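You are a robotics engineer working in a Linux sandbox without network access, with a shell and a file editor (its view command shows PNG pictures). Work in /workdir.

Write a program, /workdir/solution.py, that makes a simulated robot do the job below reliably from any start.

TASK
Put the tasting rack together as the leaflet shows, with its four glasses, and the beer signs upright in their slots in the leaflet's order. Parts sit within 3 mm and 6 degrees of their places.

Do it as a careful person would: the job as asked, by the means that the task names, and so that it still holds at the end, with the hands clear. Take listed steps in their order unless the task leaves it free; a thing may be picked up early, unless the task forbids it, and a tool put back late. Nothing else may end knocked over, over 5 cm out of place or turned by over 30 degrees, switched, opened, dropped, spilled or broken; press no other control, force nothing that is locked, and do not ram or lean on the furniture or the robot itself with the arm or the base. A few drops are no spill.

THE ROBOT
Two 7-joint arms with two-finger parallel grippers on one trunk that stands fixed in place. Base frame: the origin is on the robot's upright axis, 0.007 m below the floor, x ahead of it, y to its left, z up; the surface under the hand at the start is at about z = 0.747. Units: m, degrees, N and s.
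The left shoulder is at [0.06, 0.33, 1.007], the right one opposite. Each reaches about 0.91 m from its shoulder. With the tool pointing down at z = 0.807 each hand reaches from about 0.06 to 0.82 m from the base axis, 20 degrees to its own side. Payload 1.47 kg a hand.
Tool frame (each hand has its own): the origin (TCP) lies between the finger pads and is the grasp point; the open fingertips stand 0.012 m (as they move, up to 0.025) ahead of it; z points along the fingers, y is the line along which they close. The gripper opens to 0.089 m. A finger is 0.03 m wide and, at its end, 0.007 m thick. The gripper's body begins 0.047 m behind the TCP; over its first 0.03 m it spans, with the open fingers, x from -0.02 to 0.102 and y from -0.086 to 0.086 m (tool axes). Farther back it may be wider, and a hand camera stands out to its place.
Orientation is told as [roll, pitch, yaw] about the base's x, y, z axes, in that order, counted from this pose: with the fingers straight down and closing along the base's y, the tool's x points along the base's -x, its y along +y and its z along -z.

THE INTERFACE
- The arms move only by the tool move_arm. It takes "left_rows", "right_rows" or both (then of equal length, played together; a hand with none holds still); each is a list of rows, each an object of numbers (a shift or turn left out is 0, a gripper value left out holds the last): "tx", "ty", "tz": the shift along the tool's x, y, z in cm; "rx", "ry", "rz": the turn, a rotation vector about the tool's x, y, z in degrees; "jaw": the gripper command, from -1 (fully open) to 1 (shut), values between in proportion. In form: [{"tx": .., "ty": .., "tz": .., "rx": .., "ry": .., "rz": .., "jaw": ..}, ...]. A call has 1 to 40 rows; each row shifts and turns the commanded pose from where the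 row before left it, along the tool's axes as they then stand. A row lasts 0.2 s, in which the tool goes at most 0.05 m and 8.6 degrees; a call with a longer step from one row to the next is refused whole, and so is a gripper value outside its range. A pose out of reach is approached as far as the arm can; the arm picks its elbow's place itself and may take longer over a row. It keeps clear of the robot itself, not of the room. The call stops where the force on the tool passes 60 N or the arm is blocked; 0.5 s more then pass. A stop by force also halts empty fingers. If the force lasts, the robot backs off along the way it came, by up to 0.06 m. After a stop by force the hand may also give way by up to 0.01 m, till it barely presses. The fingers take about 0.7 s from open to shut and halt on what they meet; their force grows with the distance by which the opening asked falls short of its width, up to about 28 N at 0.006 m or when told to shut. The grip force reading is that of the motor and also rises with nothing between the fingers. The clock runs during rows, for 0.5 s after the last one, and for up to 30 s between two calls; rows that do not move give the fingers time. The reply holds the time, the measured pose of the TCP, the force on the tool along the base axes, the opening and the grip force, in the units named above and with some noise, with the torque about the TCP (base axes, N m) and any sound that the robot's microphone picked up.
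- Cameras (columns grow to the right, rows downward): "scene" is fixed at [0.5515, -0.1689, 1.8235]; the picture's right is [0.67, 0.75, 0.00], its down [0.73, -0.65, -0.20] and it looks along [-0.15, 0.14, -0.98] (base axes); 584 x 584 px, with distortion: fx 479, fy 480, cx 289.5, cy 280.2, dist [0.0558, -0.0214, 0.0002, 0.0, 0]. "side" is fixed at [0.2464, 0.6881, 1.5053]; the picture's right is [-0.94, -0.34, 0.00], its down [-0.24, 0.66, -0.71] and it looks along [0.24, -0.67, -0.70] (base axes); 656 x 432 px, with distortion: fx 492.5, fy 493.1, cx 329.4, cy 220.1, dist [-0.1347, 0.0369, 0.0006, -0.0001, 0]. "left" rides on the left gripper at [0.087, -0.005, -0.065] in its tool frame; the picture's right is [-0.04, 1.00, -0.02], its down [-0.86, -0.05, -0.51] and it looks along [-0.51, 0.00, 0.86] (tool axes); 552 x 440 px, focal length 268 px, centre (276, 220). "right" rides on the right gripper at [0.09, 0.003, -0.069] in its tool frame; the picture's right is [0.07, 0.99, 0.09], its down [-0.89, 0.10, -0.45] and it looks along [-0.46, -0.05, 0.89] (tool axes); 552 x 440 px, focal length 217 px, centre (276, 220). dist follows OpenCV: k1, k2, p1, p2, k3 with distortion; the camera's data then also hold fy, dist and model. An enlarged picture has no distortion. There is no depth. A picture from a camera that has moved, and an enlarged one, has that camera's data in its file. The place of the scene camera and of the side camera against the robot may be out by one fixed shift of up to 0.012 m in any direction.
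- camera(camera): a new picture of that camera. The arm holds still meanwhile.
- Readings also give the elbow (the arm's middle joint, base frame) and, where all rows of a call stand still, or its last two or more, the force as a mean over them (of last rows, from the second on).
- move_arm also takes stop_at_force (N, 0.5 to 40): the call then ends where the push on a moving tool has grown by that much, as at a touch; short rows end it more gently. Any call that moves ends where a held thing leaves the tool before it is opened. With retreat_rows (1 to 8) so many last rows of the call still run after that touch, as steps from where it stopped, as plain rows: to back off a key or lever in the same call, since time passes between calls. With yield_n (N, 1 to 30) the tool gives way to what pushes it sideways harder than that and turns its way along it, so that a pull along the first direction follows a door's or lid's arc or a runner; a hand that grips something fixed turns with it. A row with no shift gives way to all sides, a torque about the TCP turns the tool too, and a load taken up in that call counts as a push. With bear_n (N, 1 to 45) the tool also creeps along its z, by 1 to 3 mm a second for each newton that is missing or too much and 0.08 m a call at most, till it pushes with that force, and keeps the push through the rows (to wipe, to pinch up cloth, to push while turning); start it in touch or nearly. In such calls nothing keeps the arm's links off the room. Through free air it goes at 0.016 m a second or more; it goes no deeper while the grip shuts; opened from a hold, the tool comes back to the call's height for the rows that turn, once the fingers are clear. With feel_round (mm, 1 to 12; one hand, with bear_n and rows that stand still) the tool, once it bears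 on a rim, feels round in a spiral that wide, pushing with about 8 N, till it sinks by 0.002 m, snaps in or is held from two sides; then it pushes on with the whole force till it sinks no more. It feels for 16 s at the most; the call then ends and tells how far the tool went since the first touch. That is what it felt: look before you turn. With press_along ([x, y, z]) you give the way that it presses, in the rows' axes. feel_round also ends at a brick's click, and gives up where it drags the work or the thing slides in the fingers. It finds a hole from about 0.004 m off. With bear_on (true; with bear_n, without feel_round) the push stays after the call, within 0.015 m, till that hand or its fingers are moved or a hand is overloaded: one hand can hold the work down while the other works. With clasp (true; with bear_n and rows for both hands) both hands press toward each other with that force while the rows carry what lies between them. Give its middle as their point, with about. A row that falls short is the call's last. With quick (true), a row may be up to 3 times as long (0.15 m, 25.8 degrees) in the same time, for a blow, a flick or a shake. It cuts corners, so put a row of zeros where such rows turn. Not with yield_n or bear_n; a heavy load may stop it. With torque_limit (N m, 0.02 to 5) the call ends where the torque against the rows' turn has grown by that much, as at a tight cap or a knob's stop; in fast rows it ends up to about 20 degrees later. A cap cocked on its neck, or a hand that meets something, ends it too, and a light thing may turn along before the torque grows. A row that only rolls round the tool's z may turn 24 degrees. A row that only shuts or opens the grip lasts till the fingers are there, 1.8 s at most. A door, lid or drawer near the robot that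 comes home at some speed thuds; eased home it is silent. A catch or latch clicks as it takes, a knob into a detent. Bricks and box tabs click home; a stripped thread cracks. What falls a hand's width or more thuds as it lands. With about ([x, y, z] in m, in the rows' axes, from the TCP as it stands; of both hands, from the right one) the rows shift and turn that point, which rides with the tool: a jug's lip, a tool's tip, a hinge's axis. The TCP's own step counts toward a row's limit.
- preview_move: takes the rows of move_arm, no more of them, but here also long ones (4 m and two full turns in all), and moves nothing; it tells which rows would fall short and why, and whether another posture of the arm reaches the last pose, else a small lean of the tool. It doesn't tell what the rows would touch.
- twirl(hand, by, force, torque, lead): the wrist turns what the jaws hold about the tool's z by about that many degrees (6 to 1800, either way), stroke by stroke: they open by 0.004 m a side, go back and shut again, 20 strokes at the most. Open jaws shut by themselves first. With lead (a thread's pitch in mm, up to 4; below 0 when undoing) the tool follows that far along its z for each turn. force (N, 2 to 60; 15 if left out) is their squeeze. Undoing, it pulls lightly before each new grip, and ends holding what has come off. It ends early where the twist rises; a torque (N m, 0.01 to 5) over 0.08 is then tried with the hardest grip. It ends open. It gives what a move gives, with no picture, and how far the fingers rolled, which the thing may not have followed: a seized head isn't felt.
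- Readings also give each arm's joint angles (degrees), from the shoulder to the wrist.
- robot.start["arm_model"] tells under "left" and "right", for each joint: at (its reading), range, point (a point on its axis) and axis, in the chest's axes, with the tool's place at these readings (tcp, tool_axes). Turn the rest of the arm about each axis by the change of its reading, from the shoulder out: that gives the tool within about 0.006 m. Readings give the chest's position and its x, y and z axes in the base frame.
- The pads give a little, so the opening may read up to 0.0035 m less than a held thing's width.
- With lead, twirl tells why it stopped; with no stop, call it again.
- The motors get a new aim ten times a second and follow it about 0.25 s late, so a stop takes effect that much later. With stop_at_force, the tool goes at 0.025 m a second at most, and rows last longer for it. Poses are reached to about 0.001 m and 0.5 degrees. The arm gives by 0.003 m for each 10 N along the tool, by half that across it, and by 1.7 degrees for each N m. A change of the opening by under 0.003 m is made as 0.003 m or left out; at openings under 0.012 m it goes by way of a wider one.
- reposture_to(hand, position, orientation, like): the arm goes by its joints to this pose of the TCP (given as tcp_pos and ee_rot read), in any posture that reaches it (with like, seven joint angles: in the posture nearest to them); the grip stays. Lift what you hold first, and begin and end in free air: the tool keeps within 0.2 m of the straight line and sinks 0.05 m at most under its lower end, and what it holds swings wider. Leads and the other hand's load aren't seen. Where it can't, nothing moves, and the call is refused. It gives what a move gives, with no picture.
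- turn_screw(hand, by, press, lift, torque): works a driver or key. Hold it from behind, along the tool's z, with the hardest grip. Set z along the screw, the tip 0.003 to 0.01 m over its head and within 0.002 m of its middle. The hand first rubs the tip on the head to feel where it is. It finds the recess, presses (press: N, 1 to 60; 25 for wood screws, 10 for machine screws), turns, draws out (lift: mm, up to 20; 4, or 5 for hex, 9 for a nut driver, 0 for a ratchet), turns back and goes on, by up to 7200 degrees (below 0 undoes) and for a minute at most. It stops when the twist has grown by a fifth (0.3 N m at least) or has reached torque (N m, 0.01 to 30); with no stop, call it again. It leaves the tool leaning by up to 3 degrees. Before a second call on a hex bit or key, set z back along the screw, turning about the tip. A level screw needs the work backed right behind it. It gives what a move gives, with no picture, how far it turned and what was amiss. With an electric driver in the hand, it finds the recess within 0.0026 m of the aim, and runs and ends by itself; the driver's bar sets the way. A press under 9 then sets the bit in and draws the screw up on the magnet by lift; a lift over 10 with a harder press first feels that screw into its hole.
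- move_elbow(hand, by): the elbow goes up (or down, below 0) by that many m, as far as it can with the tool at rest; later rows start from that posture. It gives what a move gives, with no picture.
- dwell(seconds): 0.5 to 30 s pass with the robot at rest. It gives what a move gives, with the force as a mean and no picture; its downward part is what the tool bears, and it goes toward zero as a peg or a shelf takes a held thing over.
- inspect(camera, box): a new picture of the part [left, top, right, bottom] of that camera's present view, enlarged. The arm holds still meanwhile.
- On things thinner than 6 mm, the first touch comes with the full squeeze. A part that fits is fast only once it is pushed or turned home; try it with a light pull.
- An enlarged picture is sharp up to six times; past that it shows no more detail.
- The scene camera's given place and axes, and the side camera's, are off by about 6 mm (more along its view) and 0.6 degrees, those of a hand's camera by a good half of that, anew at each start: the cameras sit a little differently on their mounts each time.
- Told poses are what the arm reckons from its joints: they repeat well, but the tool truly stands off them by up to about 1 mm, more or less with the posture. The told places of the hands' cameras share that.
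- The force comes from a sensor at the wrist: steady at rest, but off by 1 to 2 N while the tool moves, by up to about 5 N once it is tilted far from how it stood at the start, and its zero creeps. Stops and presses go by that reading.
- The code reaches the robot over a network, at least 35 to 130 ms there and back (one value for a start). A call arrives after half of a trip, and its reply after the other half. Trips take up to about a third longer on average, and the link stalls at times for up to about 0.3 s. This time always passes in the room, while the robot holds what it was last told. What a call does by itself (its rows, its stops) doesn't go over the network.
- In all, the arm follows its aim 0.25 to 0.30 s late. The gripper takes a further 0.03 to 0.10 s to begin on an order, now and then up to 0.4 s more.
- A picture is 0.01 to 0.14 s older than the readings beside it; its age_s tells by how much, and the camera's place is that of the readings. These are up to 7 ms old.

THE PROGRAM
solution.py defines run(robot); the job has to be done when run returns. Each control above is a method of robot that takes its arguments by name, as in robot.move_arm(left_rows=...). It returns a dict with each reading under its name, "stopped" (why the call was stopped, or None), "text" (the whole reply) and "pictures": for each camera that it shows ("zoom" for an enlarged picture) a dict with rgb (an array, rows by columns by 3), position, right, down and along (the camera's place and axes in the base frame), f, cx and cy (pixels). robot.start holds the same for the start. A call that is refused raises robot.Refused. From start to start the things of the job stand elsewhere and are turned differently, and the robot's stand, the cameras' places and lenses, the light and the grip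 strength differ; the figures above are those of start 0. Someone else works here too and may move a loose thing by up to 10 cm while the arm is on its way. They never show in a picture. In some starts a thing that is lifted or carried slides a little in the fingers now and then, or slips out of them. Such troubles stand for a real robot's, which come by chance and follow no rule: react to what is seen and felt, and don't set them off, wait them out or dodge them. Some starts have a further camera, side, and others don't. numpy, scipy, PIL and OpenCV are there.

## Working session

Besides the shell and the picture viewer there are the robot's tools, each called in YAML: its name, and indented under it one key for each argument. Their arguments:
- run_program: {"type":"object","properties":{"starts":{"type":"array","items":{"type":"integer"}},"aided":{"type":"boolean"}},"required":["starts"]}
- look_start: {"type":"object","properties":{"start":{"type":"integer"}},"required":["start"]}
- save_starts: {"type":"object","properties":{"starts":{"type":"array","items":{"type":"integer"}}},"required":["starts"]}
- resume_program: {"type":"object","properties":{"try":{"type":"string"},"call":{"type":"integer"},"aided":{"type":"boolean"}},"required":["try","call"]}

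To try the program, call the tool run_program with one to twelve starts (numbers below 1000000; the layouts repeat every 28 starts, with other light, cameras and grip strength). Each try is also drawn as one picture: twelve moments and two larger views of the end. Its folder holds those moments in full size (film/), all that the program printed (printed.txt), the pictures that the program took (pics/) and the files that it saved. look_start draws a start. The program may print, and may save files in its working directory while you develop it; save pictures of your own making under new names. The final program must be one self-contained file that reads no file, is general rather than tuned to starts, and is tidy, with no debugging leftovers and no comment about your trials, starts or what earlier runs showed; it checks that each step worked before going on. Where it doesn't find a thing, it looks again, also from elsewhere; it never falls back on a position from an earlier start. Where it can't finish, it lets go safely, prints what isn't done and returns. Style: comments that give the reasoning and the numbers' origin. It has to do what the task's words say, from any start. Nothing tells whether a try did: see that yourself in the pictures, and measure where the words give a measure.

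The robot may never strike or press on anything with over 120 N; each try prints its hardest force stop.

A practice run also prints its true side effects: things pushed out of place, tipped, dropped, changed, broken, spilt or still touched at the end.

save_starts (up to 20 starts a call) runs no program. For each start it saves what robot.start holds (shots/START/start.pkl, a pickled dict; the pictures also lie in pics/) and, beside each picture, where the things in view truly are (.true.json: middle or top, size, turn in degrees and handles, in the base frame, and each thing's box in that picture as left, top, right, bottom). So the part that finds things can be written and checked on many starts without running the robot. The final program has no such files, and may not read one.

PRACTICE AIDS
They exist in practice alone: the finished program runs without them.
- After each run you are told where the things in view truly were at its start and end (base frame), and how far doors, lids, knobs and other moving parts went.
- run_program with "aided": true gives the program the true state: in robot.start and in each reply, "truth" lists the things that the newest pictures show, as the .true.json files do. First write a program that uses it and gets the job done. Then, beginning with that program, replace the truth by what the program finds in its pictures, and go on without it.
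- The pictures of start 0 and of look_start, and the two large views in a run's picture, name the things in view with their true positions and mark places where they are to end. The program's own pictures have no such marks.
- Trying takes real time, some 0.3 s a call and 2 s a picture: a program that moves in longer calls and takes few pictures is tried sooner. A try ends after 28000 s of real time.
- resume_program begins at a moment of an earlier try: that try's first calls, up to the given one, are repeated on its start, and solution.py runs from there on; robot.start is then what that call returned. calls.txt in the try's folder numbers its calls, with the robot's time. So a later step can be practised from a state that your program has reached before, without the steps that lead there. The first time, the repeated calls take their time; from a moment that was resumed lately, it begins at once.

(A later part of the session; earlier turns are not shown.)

View /workdir/runs/031_start283/film.png

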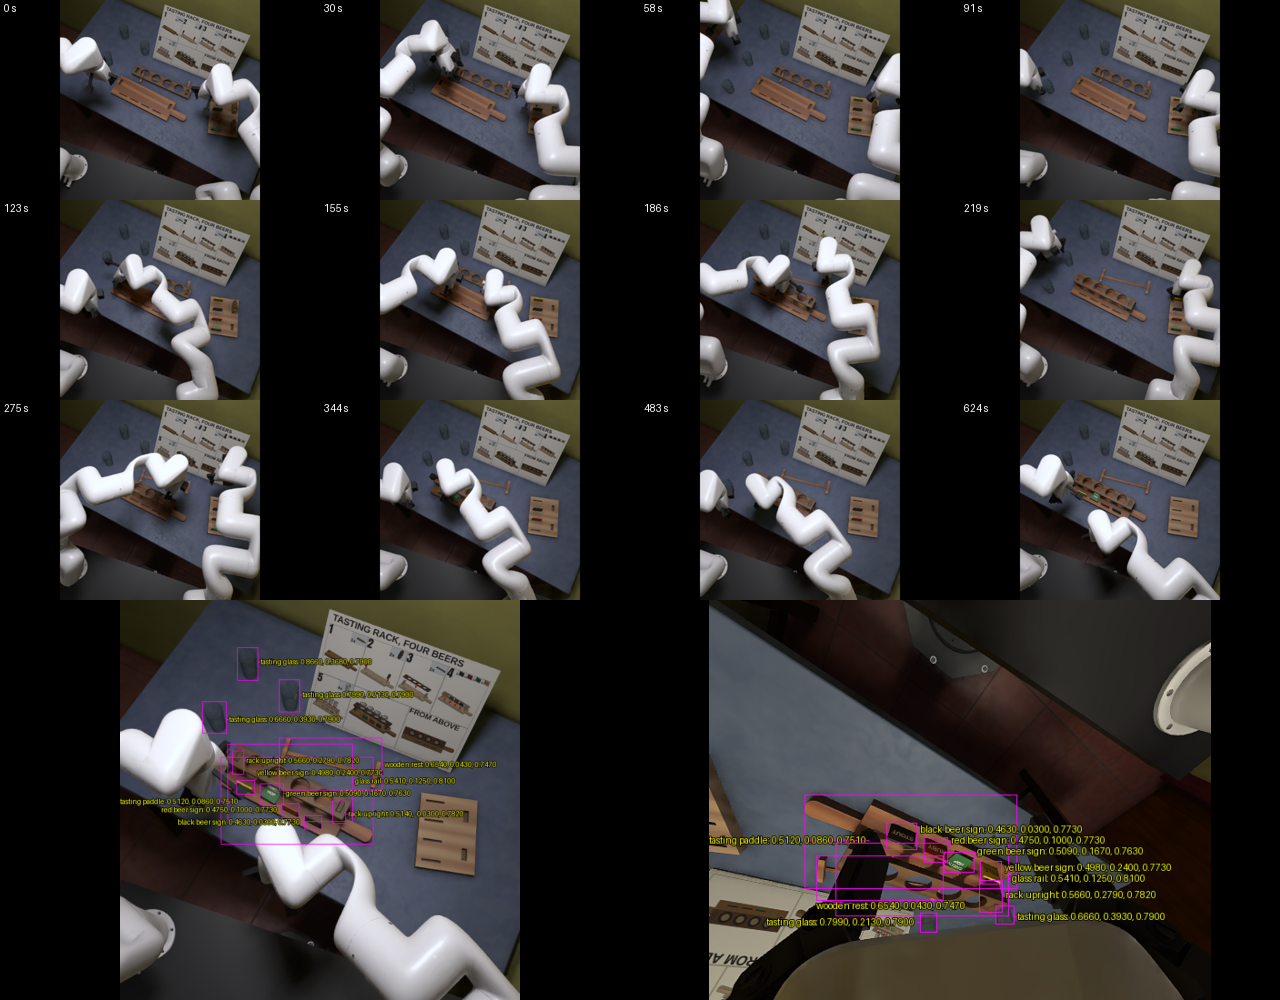

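```bash
cd /workdir && cp solution.py bak/solution_031.py && cat src/i_parts.py && cat src/d_body.py && cat dev/dbg.py
```

```text
# ---------------------------------------------------------------------------
# The loose parts, and how a hand can hold them
# ---------------------------------------------------------------------------

class Seat:
    """A place for a part: a hole in the paddle or the block, which moves with it, or a spot on the table."""

    def __init__(self, T, holder=None):
        self.holder, self.local = holder, T
        if holder:                                      # kept in nominal mm, as the kit's size may not be final
            self.local = inverse(holder.T) @ T
            self.local[:3, 3] /= holder.size.mm

    @property
    def T(self):
        if self.holder:
            return self.holder.at(*self.local[:3, 3]) @ frame(rotation=self.local[:3, :3])
        return self.local

    def turned(self, degrees):
        return Seat(self.T @ turn(Z * degrees * DEG), self.holder)


class Grasp:
    """A hold on a part, from where the fingertips end and how the hand is turned and then tilted.

    `room` is left beside each open finger. With `low`, the tips go down to what the part lies on.
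    With `roll`, it is the same hold turned in a flat part's plane.
    """

    def __init__(self, part, tips, degrees, tilt, width, cost, room=0.008, low=False, roll=0):
        mm = part.size.mm
        self.width, self.cost, self.room, self.low = width * mm, cost, room, low
        self.T = (part.about_middle(Y * roll) @ tool_pose(np.multiply(tips, mm), degrees * DEG)
                  @ turn(Y * tilt * DEG) @ shift(z=-fingertip(self.width)))
        self.kind = (degrees, tilt, roll)


def tilt_cost(tilt):
    return abs(tilt) / 30 + (tilt / 30) ** 2


class Part(Body):
    DEPTH = 0.0                 # how far it sinks into its place (mm)
    TURNS = (0, 180)            # the turns at which it fits its place
    TILTS = (0, 12, -12, 24, -24, 36, -36)              # of the hand about its closing line, for reach
    FLIPS = ()                  # the turns that put it upside down and yet change nothing
    RESTS = ()                  # the turns with which it can rest on a level surface; the first two are steady
    PROOF = 0.62                # the share of its edges that other things' edges don't match by chance

    def __init__(self, name, shape, size):
        super().__init__(name, shape, size)
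        self.seat = None        # where it sits in the block or on the paddle, if it does
        self.middle = (shape.solids + shape.keep_out)[0][0]

    def grasps(self):
        """The holds on it as it stands."""
        raise NotImplementedError

    def fallen_grasps(self):
        """Further holds, for when it lies or leans."""
        return []

    def hovering(self, T):
        """A frame raised from its seat, so that the part waits 9 mm over its hole."""
        return shift(z=self.DEPTH * self.size.mm + 0.009) @ T

    def with_hole(self, seat):
        """The points to be seen while it is aimed: its corners, and the rim of the hole below them."""
        corners = self.corners(self.hovering(seat.T))
        return np.r_[corners, at_height(corners[:, :2], corners[:, 2].min() - 0.008)]

    def about_middle(self, degrees):
        """A turn about its middle, by a rotation vector in its own axes."""
        return frame(self.middle * self.size.mm) @ turn(degrees * DEG) @ frame(-self.middle * self.size.mm)

    def alike(self):
        """The frames that describe it as it lies, the most upright one first."""
        return sorted([self.T] + [self.T @ self.about_middle(flip) for flip in self.FLIPS], key=lean_of)

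    def extent(self):
        return np.ptp(self.corners(np.eye(4)), axis=0)

    def loose(self, mm):
        """A spread in which each shift and each turn moves its corners by about so many mm."""
        half = self.extent() / 2
        return mm * MM * np.r_[1, 1, 1, 1 / np.sqrt(dot(half, half) - half ** 2)]

    def doubt(self):
        """How far off it may be from where it was last seen. In a slot it can do little but lean."""
        return spread(1, 1, 0.3, 3, 0.5, 2) if self.seat else self.loose(2)

    def resting(self, rest, position, degrees):
        """Its frame as it rests on the level of `position`, with its middle over that."""
        T = flat((0, 0, 0), degrees * DEG) @ turn(rest * DEG)
        ends = apply(T, [end for line in self.shape.lines for end in line[:2]]) * self.size.mm
        return frame(position - [*apply(T, self.middle * self.size.mm)[:2], ends[:, 2].min()]) @ T

    def sits_in(self, seat):
        """Whether it is down in that hole. The hole then keeps it in place better than a picture can tell."""
        off = inverse(seat.T) @ self.T
        twist = abs(wrap(yaw_of(off), np.pi)) * self.SEEN[5]
        return abs(off[2, 3]) < 0.0022 and norm(off[:2, 3]) < 0.0035 and max(lean_of(off), twist) < 4 * DEG

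    def side_grasps(self, z, width, deep, cost, **options):
        """Holds across a part that lies, with the fingers' corners `deep` below its middle.

        A hand that leans toward the part's top can stand it up by leaning the other way.
        """
        grasps = []
        for degrees, tilt, side in itertools.product((90, 270), (36, 45, 54, 72, 90, 108, 126, 144), (-1, 1)):
            # A finger is 30 mm wide, and its corners are rounded by 5 mm.
            corner = (10 * abs(np.cos(tilt * DEG)) + 5 - 5 * np.sin(tilt * DEG)) * MM / self.size.mm
            y = -side * np.sin(degrees * DEG) * (deep - corner)
            grasps.append(Grasp(self, (0, y, z), degrees, side * tilt, width, cost + abs(tilt - 45) / 90, **options))
        return grasps


class FlatPart(Part):
    RESTS = (0 * X, 90 * X, 90 * Y)
    PROOF = 0.77

    def fallen_grasps(self):
        """By its faces from any side, or by either pair of its edges."""
        wide, thick, high = self.extent() / self.size.mm
        grasps = [Grasp(self, self.middle, degrees, tilt, thick, 3)
                  for degrees in self.TURNS for tilt in range(45, 316, 15)]
        for (roll, width), off in itertools.product(((0, wide), (90, high)), (0, -9, 9)):
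            grasps += self.side_grasps(self.middle[2] + off, width, thick / 2 - 1, 4 + abs(off) / 9,
                                       room=0.005, low=True, roll=roll)
        return grasps


class Upright(FlatPart):
    DEPTH = TENON[1]
    FLIPS = (180 * Y,)

    def __init__(self, size):
        super().__init__("upright", upright_shape(), size)

    def grasps(self):
        """By its faces, which squares it with the hand, or else by its edges."""
        wide, thick, _ = UPRIGHT
        holds = [(28, 0, thick, 0.0), (22, 90, wide, 0.5)]
        return [Grasp(self, (0, 0, z), degrees + turned, tilt, width, cost + tilt_cost(tilt))
                for z, degrees, width, cost in holds for turned in self.TURNS for tilt in self.TILTS]


class Sign(FlatPart):
    DEPTH = SIGN_DEPTH

    def __init__(self, size):
        super().__init__("sign", sign_shape(), size)

    def grasps(self):
        """By its faces, as deep as the rail beside the slots allows, or else by its edges."""
        wide, thick, _ = SIGN
        holds = [(z, 0, thick, z / 100) for z in (15, 19, 22)] + [(14, 90, wide, 0.8)]
        return [Grasp(self, (0, 0, z), degrees + turned, tilt, width, cost + tilt_cost(tilt))
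                for z, degrees, width, cost in holds for turned in self.TURNS for tilt in self.TILTS]


class Rail(Part):
    DEPTH = TENON[1]
    FLIPS = (180 * X,)
    RESTS = (0 * X,)

    def __init__(self, size):
        super().__init__("rail", rail_shape(), size)

    def doubt(self):
        return spread(3, 3, 2, 2, 0.7, 1)

    def grasps(self):
        """Across its width; or by the web between two holes, where the hand can lean out for reach."""
        across = [Grasp(self, (x, 0, z), degrees, 0, RAIL[1], abs(x) / 50 + (z + 10) / 5, room=0.005)
                  for x in range(-68, 69, 17) for z in (-10, -7.5) for degrees in (0, 180)]
        # The flat fingers touch a round hole with their edges, 15 mm from their middle.
        web = STATIONS[0] - STATIONS[1] - 2 * np.sqrt(HOLE_RADIUS ** 2 - (0.015 / self.size.mm) ** 2)
        return across + [
            Grasp(self, (x, 0, abs(tilt) / 6 - 11), degrees, tilt, web, 1 + abs(x) / 50 + (tilt / 15) ** 2, room=0.01)
            for x in (-68, 0, 68) for degrees in (90, 270) for tilt in (0, 10, -10, 18, -18, 26, -26)]


class Glass(Part):
    DEPTH = UPRIGHT[2] + RAIL[2]
    TURNS = range(0, 360, 30)
    RESTS = (0 * X, 85.8 * X)                           # a lying cone's axis rises toward the rim
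    SEEN = np.array([1, 1, 1, 1, 1, 0])

    def __init__(self, size):
        super().__init__("glass", GlassShape(), size)

    def alike(self):
        """Its turn about its own axis doesn't matter: the frame with a level x serves for all."""
        axis = self.T[:3, 2]
        if lean_of(self.T) < 3 * DEG:
            return [frame(self.T[:3, 3])]
        return [flat(self.T[:3, 3], np.arctan2(axis[0], -axis[1])) @ turn(X * lean_of(self.T))]

    def doubt(self):
        return spread(4, 4, 0.5, 0, 0, 0) if lean_of(self.T) < 0.5 * DEG else spread(4, 4, 2, 2, 4, 0)

    def grasps(self):
        """Round the part that stays above the rail."""
        return [Grasp(self, (0, 0, 68), degrees, tilt, 2 * GLASS[1], tilt_cost(tilt), room=0.01)
                for degrees in self.TURNS for tilt in self.TILTS]

    def fallen_grasps(self):
        return self.side_grasps(68, 2 * GLASS[1] - 2, 14, 4)


# ---------------------------------------------------------------------------
# The robot's own shape and reach
# ---------------------------------------------------------------------------

OPEN = 0.0888
FINGERS_DOWN = frame(rotation=np.diag([-1.0, 1.0, -1.0]))


def fingertip(width):
    """How far the tips stand ahead of the TCP: they swing on 55 mm links, from 12 to 25 mm."""
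    return np.sqrt(0.055 ** 2 - (width / 2 - 0.009) ** 2) - 0.0299


def span(T, x, y, z):
    """The box (frame, half size) over these three ranges of a frame."""
    limits = np.array([x, y, z], float)
    return T @ frame(limits.mean(1)), np.abs(limits[:, 1] - limits[:, 0]) / 2


def finger_boxes(tool, width):
    """A finger in steps from its rounded tip: from and to (mm behind the tip), half its width, its thickness."""
    steps = np.array([(0, 3, 12, 7), (3, 16, 16, 7), (16, 38, 16, 12.5), (38, 49, 16, 24), (49, 100, 16, 42)]) * MM
    tip = fingertip(width)
    return [span(tool, (-half, half), (side * width / 2, side * (width / 2 + thick)), (tip - far, tip - near))
            for side in (-1, 1) for near, far, half, thick in steps]


def palm_boxes(tool):
    """The gripper's body, which narrows toward the fingers."""
    return [span(tool, (-0.027, 0.027), (-0.05, 0.05), (-0.075, -0.044)),
            span(tool, (-0.04, 0.04), (-0.055, 0.055), (-0.16, -0.075))]


def hand_boxes(tool, width):
    """The gripper with the camera, its bracket and the wrist."""
    return finger_boxes(tool, width) + palm_boxes(tool) + [
        span(tool, (0.07, 0.115), (-0.024, 0.024), (-0.105, -0.05)),
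        span(tool, (0.04, 0.09), (-0.012, 0.012), (-0.16, -0.09)),
        span(tool, (-0.045, 0.045), (-0.045, 0.045), (-0.3, -0.16))]


def skin(boxes):
    """Points on the faces of the boxes, closer together on small ones."""
    points = []
    for T, half in boxes:
        gap = max(half.max() / 3, 0.004)
        axes = [np.linspace(-1, 1, int(np.ceil(2 * h / gap)) + 1) for h in half]
        grid = np.stack(np.meshgrid(*axes), -1).reshape(-1, 3)
        points.append(apply(T, grid[np.abs(grid).max(1) == 1] * half))
    return np.concatenate(points)


def box_distance(points, box):
    """Distance from a box, below 0 inside it."""
    beyond = np.abs(apply(inverse(box[0]), points)) - box[1]
    return norm(np.maximum(beyond, 0)) + np.minimum(beyond.max(-1), 0)


class Posture:
    """How an arm stands for a tool pose, with its elbow up unless the elbow is given.

    Link lengths are those of robot.start["arm_model"]. The arm's bulk is a chain of balls.
    """

    UPPER, FORE, WRIST_ASIDE, WRIST_BEHIND = 0.2977, 0.3512, 0.076, 0.247
    STRETCHED = 0.647
    HAND = (((0, 0, -0.11), 0.06), ((0, 0.04, -0.025), 0.05), ((0, -0.04, -0.025), 0.05), ((0.09, 0, -0.08), 0.04))

    def __init__(self, shoulder, tool, elbow=None):
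        axis = tool[:3, 2]
        top = tool[:3, 3] - self.WRIST_BEHIND * axis
        back = shoulder - top
        for _ in range(3):                              # the wrist's offset follows the forearm
            aside = unit(back - dot(back, axis) * axis)
            wrist = top + self.WRIST_ASIDE * aside
            self.reach = norm(wrist - shoulder)
            way = unit(wrist - shoulder)
            ahead = (self.UPPER ** 2 - self.FORE ** 2 + self.reach ** 2) / (2 * self.reach)
            ahead = np.clip(ahead, -self.UPPER, self.UPPER)
            raised = shoulder + ahead * way + np.sqrt(self.UPPER ** 2 - ahead ** 2) * unit(Z - way[2] * way)
            self.elbow = raised if elbow is None else elbow
            # The forearm's axis runs 13 degrees above the line from the wrist to the elbow.
            line = unit(self.elbow - wrist)
            back = line + np.tan(13 * DEG) * unit(way - dot(way, line) * line)
        self.bend = np.arccos(np.clip(-dot(unit(back), axis), -1, 1))
        # The last joint is at one stop or the other (0, 360 degrees) with the camera on the forearm's side.
        self.spin = np.arctan2(dot(aside, tool[:3, 1]), dot(aside, tool[:3, 0])) % (2 * np.pi)
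        self.from_stop = abs(wrap(self.spin))
        self.folded_over = dot(aside, way) > 0.3
        out = unit(np.cross(self.elbow - shoulder, way)) * np.sign(shoulder[1])
        fore = wrist - self.elbow
        self.links = [(shoulder - 0.04 * out, 0.09), ((shoulder + self.elbow) / 2, 0.07), (self.elbow, 0.07),
                      (self.elbow - 0.06 * out, 0.06), (self.elbow + 0.06 * out, 0.06),
                      (self.elbow + 0.3 * fore + 0.06 * out, 0.06), (self.elbow + 0.35 * fore, 0.07),
                      (self.elbow + 0.68 * fore + 0.07 * out, 0.06), (wrist + 0.07 * out, 0.06),
                      (wrist, 0.06), (top, 0.055), (top + 0.07 * axis, 0.045)]
        hand = [(apply(tool, centre), radius) for centre, radius in self.HAND]
        self.centres, self.radii = (np.array(column) for column in zip(*self.links, *hand))

    def boxes(self):
        return [(frame(centre), np.full(3, radius)) for centre, radius in self.links]

    def gap(self, other):
        """The least distance between two arms."""
        return (norm(self.centres[:, None] - other.centres) - self.radii[:, None] - other.radii).min()

    def possible(self):
        """Short of full stretch and full fold, a straight wrist and the last joint's stop."""
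        return (0.22 < self.reach < self.STRETCHED - 0.009 and self.bend > 15 * DEG and self.from_stop > 25 * DEG
                and not self.folded_over)

import pickle,time,traceback,sys
np.set_printoptions(precision=3,suppress=True,linewidth=200)
LOG=open('log.txt','w'); REC=[]; ST=dict(truth=[],t=0,n=0,J=None)
def log(*a): print('%4d %5.0f'%(ST['n'],ST['t']),*a,file=LOG,flush=True)
def mmdeg(T):
    s=six_of(T); return np.round(np.r_[s[:3]/MM,s[3:]/DEG],1)
def camname(v): return [c for c,m in ST['J'].rig.mounts.items() if m is v.mount][0]
def pack(v):
    if 'pack' not in v._derived: v._derived['pack']=cv2.imencode('.png',v.rgb)[1]
    return dict(rgb=v._derived['pack'],told=v.told,focal=v.focal,centre=v.centre,dist=v.distortion,cam=camname(v),wobble=v.wobble.T,screens=v.screens)
class Spy:
    def __init__(s,r): s._r=r; s.start=r.start; s.Refused=r.Refused
    def __getattr__(s,n):
        f=getattr(s._r,n)
        def g(**k):
            ST['n']+=1; r=f(**k)
            if 'time' in r: ST['t']=r['time']; ST['last']=r
            if r.get('truth') and n in('camera','inspect'): ST['truth']=[t for t in ST['truth'] if ST.get('tn')==ST['n']-1]+r['truth']; ST['tn']=ST['n']
            return r
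        return g
def edge(a):
    J=ST['J']
    if J.table is None: return 0
    l=apply(inverse(J.table[0]),a.posture.centres[2:]); return -(np.maximum(l[:,0]-J.table[1][0],np.abs(l[:,1])-J.table[1][1])+a.posture.radii[2:]).max()/MM
_f=Arm.follow
def follow(self,poses,width=None,**o):
    if not poses: return None
    r=_f(self,poses,width,**o); p=Posture(self.shoulder,self.tool); L=ST['last']
    log('   ',self.side[0],len(poses),np.round(self.tool[:3,3],4),'e',mmdeg(inverse(poses[-1])@self.tool)[:3],'w%.1f'%(self.width/MM),'F',np.array(L[self.side+'_ft_force']),'M',L[self.side+'_wrist_torque'],'spin %.0f'%(p.spin/DEG),'elb %.0f'%((self.posture.elbow-p.elbow)[1]*self.outward/MM),'edge %.0f'%edge(self),'j3 %.0f j6 %.0f'%(self.joints[2],self.joints[5]),'gap %.0f'%(self.posture.gap(self.other.posture)/MM),o or '',(r or '')[:200],[l for l in L['text'].split('\n') if 'sound' in l or 'heard' in l] or '')
    return r
Arm.follow=follow
def bodies_of(J): return [J.leaflet,J.paddle,J.block,J.rest,J.rail,*J.uprights,*J.signs,*J.glasses]
def snap(tag,views,**k):
    J=ST['J']; B=bodies_of(J)
    REC.append(dict(tag=tag,n=ST['n'],views=[pack(v) for v in views],T=[b.T for b in B],known=[b in J.known for b in B],mounts={c:m.T for c,m in J.rig.mounts.items()},size=J.size.mm,lsize=J.leaflet.size.mm,table=J.table,table_z=J.table_z,truth=ST['truth'],**{a:(B.index(b) if isinstance(b,Body) else b) for a,b in k.items()}))
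def terr(b):
    c=b.corners(); c=(c.min(0)+c.max(0))/2
    T=[t for t in ST['truth'] if t['name'].endswith(b.name)]
    return min((np.round((c-t['centre'])/MM,1) for t in T),key=norm) if T else ''
def wrapm(cls,name,pre=None,post=None):
    f=getattr(cls,name)
    def g(self,*a,**k):
        c=pre(self,*a,**k) if pre else None
        r=f(self,*a,**k)
        if post: post(self,c,r,*a,**k)
        return r
    setattr(cls,name,g)
def sup(J,views,b): return [(camname(v)[0],'%.2f/%d'%support([v],b,J.known)) for v in views]
def pre_m(J,views,part,*loose): snap('measure',views,part=part,prior=loose); return part.T
wrapm(Assembler,'measure',pre_m,lambda J,T,r,views,part,*a: log('  measure#%d'%(len(REC)-1),part.name,mmdeg(inverse(T)@part.T),sup(J,views,part),terr(part)))
def pre_h(J,views,h): snap('holder',views,part=h); return h.T
wrapm(Assembler,'follow_holder',pre_h,lambda J,T,r,views,h: log('  '+h.name+'#%d'%(len(REC)-1),mmdeg(inverse(T)@h.T)[[0,1,5]],sup(J,views,h),[mmdeg(v.wobble.T)[:3] for v in views]))
wrapm(Planner,'first_leg',None,lambda P,c,r,seat: log('PLAN',P.part.name,'%.2f'%r.cost,r.arm.side,'w%.0f'%(r.grasp.width/MM),r.grasp.kind,np.round(r.grasp.T[:3,3]/MM),'from',r.source[:3,3],'to',r.seat.T[:3,3],r.seat.holder and r.seat.holder.name,'RELAY'*int(norm(r.seat.T[:3,3]-seat.T[:3,3])>0.002)))
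wrapm(Assembler,'inspect',None,lambda J,c,r,part,seat: log('SITS',part.name,mmdeg(inverse(seat.T)@part.T),bool(part.seat)))
wrapm(Arm,'reposture',None,lambda a,c,r,q: log('    repost',a.side[0],q,a.joints,a.tool[:3,3]))
def pre_c(J,views,p,g):
    if ST.get('fp'): p.T=g; snap('guess',views,part=p)
wrapm(Surveyor,'confirm',pre_c,lambda J,c,r,views,p,g: ST.get('fp') and log('   guess#%d'%(len(REC)-1),'%.2f'%r,p.T[:3,3],np.round(p.T[2,:3],2),''.join(camname(v)[0] for v in views),terr(p)))
wrapm(Surveyor,'find_part',lambda J,*a:ST.update(fp=1),lambda J,c,r,p,*a:(ST.update(fp=0),r and log('FOUND',p.name,p.T[:3,3],np.round(p.T[2,:3],1),terr(p))))
wrapm(Surveyor,'resting_guesses',lambda J,v,p,*a:snap('resting',v,part=p,args=a),lambda J,c,r,v,p,*a:log('resting#%d'%(len(REC)-1),a[0],len(r)))
wrapm(Surveyor,'find_fallen',lambda J,v,p,*a:(snap('fallen',v,part=p,args=a),log('fallen#%d'%(len(REC)-1),a[1])))
for n in ('find_holder','find_glasses','first_look'):
    wrapm(Surveyor,n,lambda J,v,*a,n=n,**k:snap(n,v,**({'part':a[0],'args':a[1:]} if a else {})),lambda J,c,r,v,*a,n=n,**k: log(n+'#%d'%(len(REC)-1),r,len(v),(a[0].name,a[0].T[:3,3],'lean %.0f'%(lean_of(a[0].T)/DEG),sup(J,v,a[0]),terr(a[0])) if a else ''))
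wrapm(Surveyor,'read_leaflet',None,lambda J,c,r,*a: log('leaflet',a,None if r is None else np.round(r).tolist()))
wrapm(Surveyor,'sign_colours',None,lambda J,c,r,*a: log('colours',None if r is None else np.round(r).tolist()))
_ds=drawn_signs
def drawn_signs(v,l): snap('leaflet',[v]); return _ds(v,l)
_lh=lettering_height
def lettering_height(v,s,b): snap('lettering',[v],part=s); r=_lh(v,s,b); log('lettering#%d'%(len(REC)-1),r); return r
wrapm(Surveyor,'gauge_cameras',None,lambda J,c,r: log('gauged',r,len(J.gauged),'size %.4f z %.4f'%(J.size.mm/MM,J.table_z),'wob',np.max([np.abs(mmdeg(v.wobble.T)) for v in J.gauged],0)))
wrapm(Surveyor,'gauge',lambda J,v:snap('gauge',[v]),lambda J,c,r,v: log('  gauge#%d'%(len(REC)-1),r,sup(J,[v],J.paddle),mmdeg(v.wobble.T),mmdeg(v.mount.T),'size %.4f z %.4f'%(J.size.mm/MM,J.table_z)))
wrapm(Mover,'__init__',lambda J,r: ST.update(J=J))
wrapm(Assembler,'review',None,lambda J,c,r: log('review',r))
wrapm(Mishap,'__init__',lambda m,*a: log('MISHAP',*a))
def verdict(robot):
    J=ST['J']; TR={}
    for c in ('scene','left','right'):
        for t in robot.camera(camera=c).get('truth') or []: TR[t['name'],tuple(t['centre'])]=t
    TR=list(TR.values()); P=[t for t in TR if 'paddle' in t['name']]
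    if not P: return 'no truth'
    mm=J.size.mm; yaw=yaw_of(J.paddle.T); U=[t['centre'] for t in TR if 'upright' in t['name']]
    if len(U)==2: yaw+=wrap(np.arctan2(*np.subtract(*U)[1::-1])-yaw,np.pi)
    F=flat([*P[0]['centre'][:2],P[0]['foot_top_z'][1]],yaw)@shift(x=-41*mm)
    if len(U)==2:
        d=apply(inverse(F),np.mean(U,0))-np.array([0,RACK_Y,21])*mm
        if norm(d)<0.003: F=F@shift(*d[:2])
    want={'upright':[(x,RACK_Y,21) for x in(-MORTISE_X,MORTISE_X)],'rail':[(0,RACK_Y,48.1)],'sign':[(x,SLOT_Y,12.4) for x in STATIONS],'glass':[(x,RACK_Y,47.3) for x in STATIONS]}
    out=[]; order=''; ok=abs(wrap(yaw/DEG-P[0]['yaw'],180))<2
    for n,W in want.items():
        C=[t for t in TR if t['name'].endswith(n)]; e=[]
        for w in W:
            if not C: e.append(999); continue
            d=[norm(apply(inverse(F),t['centre'])-np.array(w)*mm)/MM for t in C]; t=C[int(np.argmin(d))]
            e.append(round(min(d),1)); ok&=t['tilt']<=5 or (n in('upright','rail') and t['tilt']>=175)
            if n=='sign': order+=t['name'][0]+('/%d'%t['tilt'] if t['tilt'] else '')
        out.append(n[0]+str(e)); ok&=max(e)<3
    return ('OK ' if ok else 'BAD ')+order+' '+' '.join(out).replace('np.float64','')
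_run=run
def run(robot):
    t0=time.process_time()
    try: _run(Spy(robot))
    except Exception as e:
        log(traceback.format_exc()); print('CRASH',repr(e))
    log('cpu',time.process_time()-t0)
    pickle.dump(REC,open('rec.pkl','wb'))
    v=verdict(robot); log('VERDICT',v); print(v)
```

```bash
cd /workdir && ls runs/031_start283; ls runs/031_start283/pics | tr '\n' ' ' | sed 's/[0-9]*_[a-z]*\.json //g'; echo; cut -c1-170 runs/031_start283/calls.txt | sed -n 85,215p
```

```text
calls.txt
film
film.png
pics
printed.txt
solution.py
000_left.png 000_right.png 000_scene.png 000_side.png 011_zoom.png 015_zoom.png 017_zoom.png 020_zoom.png 022_zoom.png 025_zoom.png 030_zoom.png 035_zoom.png 037_left.png 040_right.png 041_scene.png 046_zoom.png 047_zoom.png 048_zoom.png 049_zoom.png 052_zoom.png 056_zoom.png 064_zoom.png 065_zoom.png 072_zoom.png 073_zoom.png 080_zoom.png 089_zoom.png 090_zoom.png 097_zoom.png 098_zoom.png 104_zoom.png 112_zoom.png 114_zoom.png 121_zoom.png 122_zoom.png 127_left.png 128_scene.png 131_zoom.png 140_zoom.png 141_zoom.png 147_zoom.png 148_zoom.png 153_zoom.png 164_zoom.png 165_zoom.png 170_zoom.png 171_zoom.png 173_zoom.png 174_zoom.png 177_zoom.png 190_zoom.png 191_zoom.png 193_zoom.png 194_zoom.png 197_zoom.png 205_zoom.png 206_zoom.png 211_zoom.png 213_zoom.png 214_zoom.png 215_zoom.png 218_zoom.png 219_zoom.png 220_zoom.png 223_zoom.png 224_zoom.png 225_zoom.png 227_zoom.png 229_zoom.png 230_zoom.png 234_zoom.png 242_zoom.png 243_zoom.png 244_zoom.png 246_zoom.png 250_zoom.png 251_zoom.png 257_zoom.png 258_zoom.png 265_zoom.png 266_zoom.png 269_zoom.png 270_zoom.png 279_zoom.png 280_zoom.png 286_zoom.png 287_zoom.png 292_zoom.png 293_zoom.png 294_zoom.png 297_zoom.png 298_zoom.png 299_zoom.png 300_zoom.png 301_zoom.png 302_zoom.png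 
85 173.5 s move_arm
86 176.5 s move_arm
87 178.0 s move_arm
88 179.7 s move_arm
89 183.1 s move_arm
90 185.7 s move_arm
91 185.8 s inspect
92 186.0 s inspect
93 187.8 s move_arm
94 191.0 s move_arm
95 192.5 s move_arm
96 194.4 s move_arm
97 195.9 s move_arm
98 196.0 s inspect
99 196.2 s inspect
100 197.7 s reposture_to
101 198.9 s reposture_to
102 206.4 s move_arm
103 206.5 s camera
104 206.7 s camera
105 210.7 s move_arm
106 214.0 s move_arm
107 214.2 s inspect
108 215.8 s move_arm
109 218.8 s move_arm
110 220.5 s move_arm
111 222.0 s move_arm
112 229.4 s move_arm
113 230.7 s reposture_to
114 231.1 s inspect
115 231.2 s inspect
116 233.0 s move_arm
117 235.9 s move_arm
118 237.4 s move_arm
119 239.3 s move_arm
120 240.7 s move_arm
121 240.9 s inspect
122 241.0 s inspect
123 244.8 s move_arm
124 246.2 s reposture_to
125 251.3 s move_arm
126 251.4 s inspect
127 253.0 s move_arm
128 256.1 s move_arm
129 257.5 s move_arm
130 259.2 s move_arm
131 260.5 s move_arm
132 261.9 s move_arm
133 263.8 s move_arm
134 265.7 s move_arm
135 270.0 s move_arm
136 270.1 s inspect
137 270.3 s inspect
138 274.6 s move_arm
139 275.9 s reposture_to
140 277.9 s move_arm
141 278.0 s inspect
142 278.2 s inspect
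143 279.6 s reposture_to
144 280.3 s inspect
145 280.5 s inspect
146 284.7 s move_arm
147 288.7 s move_arm
148 288.8 s inspect
149 290.4 s move_arm
150 293.4 s move_arm
151 295.1 s move_arm
152 296.6 s move_arm
153 298.0 s move_arm
154 299.5 s move_arm
155 301.4 s move_arm
156 303.2 s move_arm
157 305.0 s reposture_to
158 308.5 s move_arm
159 308.8 s inspect
160 308.9 s inspect
161 310.7 s reposture_to
162 311.1 s inspect
163 311.2 s inspect
164 315.3 s move_arm
165 321.5 s move_arm
166 321.6 s inspect
167 323.2 s move_arm
168 326.3 s move_arm
169 327.7 s move_arm
170 329.2 s move_arm
171 334.2 s move_arm
172 335.0 s reposture_to
173 335.4 s inspect
174 335.6 s inspect
175 338.1 s move_arm
176 340.0 s move_arm
177 341.9 s move_arm
178 343.1 s reposture_to
179 343.8 s inspect
180 344.0 s inspect
181 344.9 s inspect
182 345.0 s inspect
183 347.9 s move_arm
184 353.4 s move_arm
185 353.6 s inspect
186 353.7 s inspect
187 353.9 s inspect
188 358.5 s move_arm
189 360.0 s reposture_to
190 360.5 s inspect
191 360.6 s inspect
192 365.3 s inspect
193 365.4 s inspect
194 368.9 s move_arm
195 369.1 s inspect
196 369.2 s inspect
197 401.3 s move_arm
198 409.1 s move_arm
199 409.2 s inspect
200 410.8 s move_arm
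201 412.6 s move_arm
202 413.5 s move_arm
203 414.9 s move_arm
204 416.8 s move_arm
205 418.3 s move_arm
206 419.9 s reposture_to
207 420.4 s inspect
208 420.6 s inspect
209 450.7 s inspect
210 450.9 s inspect
211 482.9 s move_arm
212 486.5 s move_arm
213 486.6 s inspect
214 486.8 s inspect
215 488.4 s move_arm
```

```bash
cd /workdir && cat dev/mont.py; P=runs/031_start283/pics; python3 - <<'E'
import cv2,numpy as np
P='/workdir/runs/031_start283/pics/'
ims=[cv2.putText(cv2.imread(P+'%03d_zoom.png'%k),str(k),(5,25),0,0.8,(0,255,255),2) for k in (205,206,211,213,229,230,234,242,243)]
ims=[cv2.resize(i,(520,415)) for i in ims]
cv2.imwrite('/workdir/dev/m.png',np.vstack([np.hstack(ims[k:k+3]) for k in (0,3,6)]))
E
```

```text
import sys
from PIL import Image, ImageDraw
def mont(files,cols=3,out='/workdir/dev/m.png',w=None,rot=0):
    ims=[Image.open(f).convert('RGB') if isinstance(f,str) else Image.fromarray(f) for f in files]
    if rot: ims=[i.rotate(rot,expand=True) for i in ims]
    if w: ims=[i.resize((w,int(i.height*w/i.width)),Image.LANCZOS) for i in ims]
    W=max(i.width for i in ims); H=max(i.height for i in ims)
    M=Image.new('RGB',(W*min(cols,len(ims)),H*((len(ims)+cols-1)//cols)))
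    for k,i in enumerate(ims):
        M.paste(i,(W*(k%cols),H*(k//cols)))
        if isinstance(files[k],str): ImageDraw.Draw(M).text((W*(k%cols)+2,H*(k//cols)+2),'/'.join(files[k].replace('/pics','').split('/')[-2:]),fill=(255,255,0))
    M.save(out)
if __name__=='__main__':
    a=sys.argv[1:]; kw={}
    while a[0].startswith('-'):
        kw[a[0][1:]]=int(a[1]); a=a[2:]
    mont(a,**kw)
```

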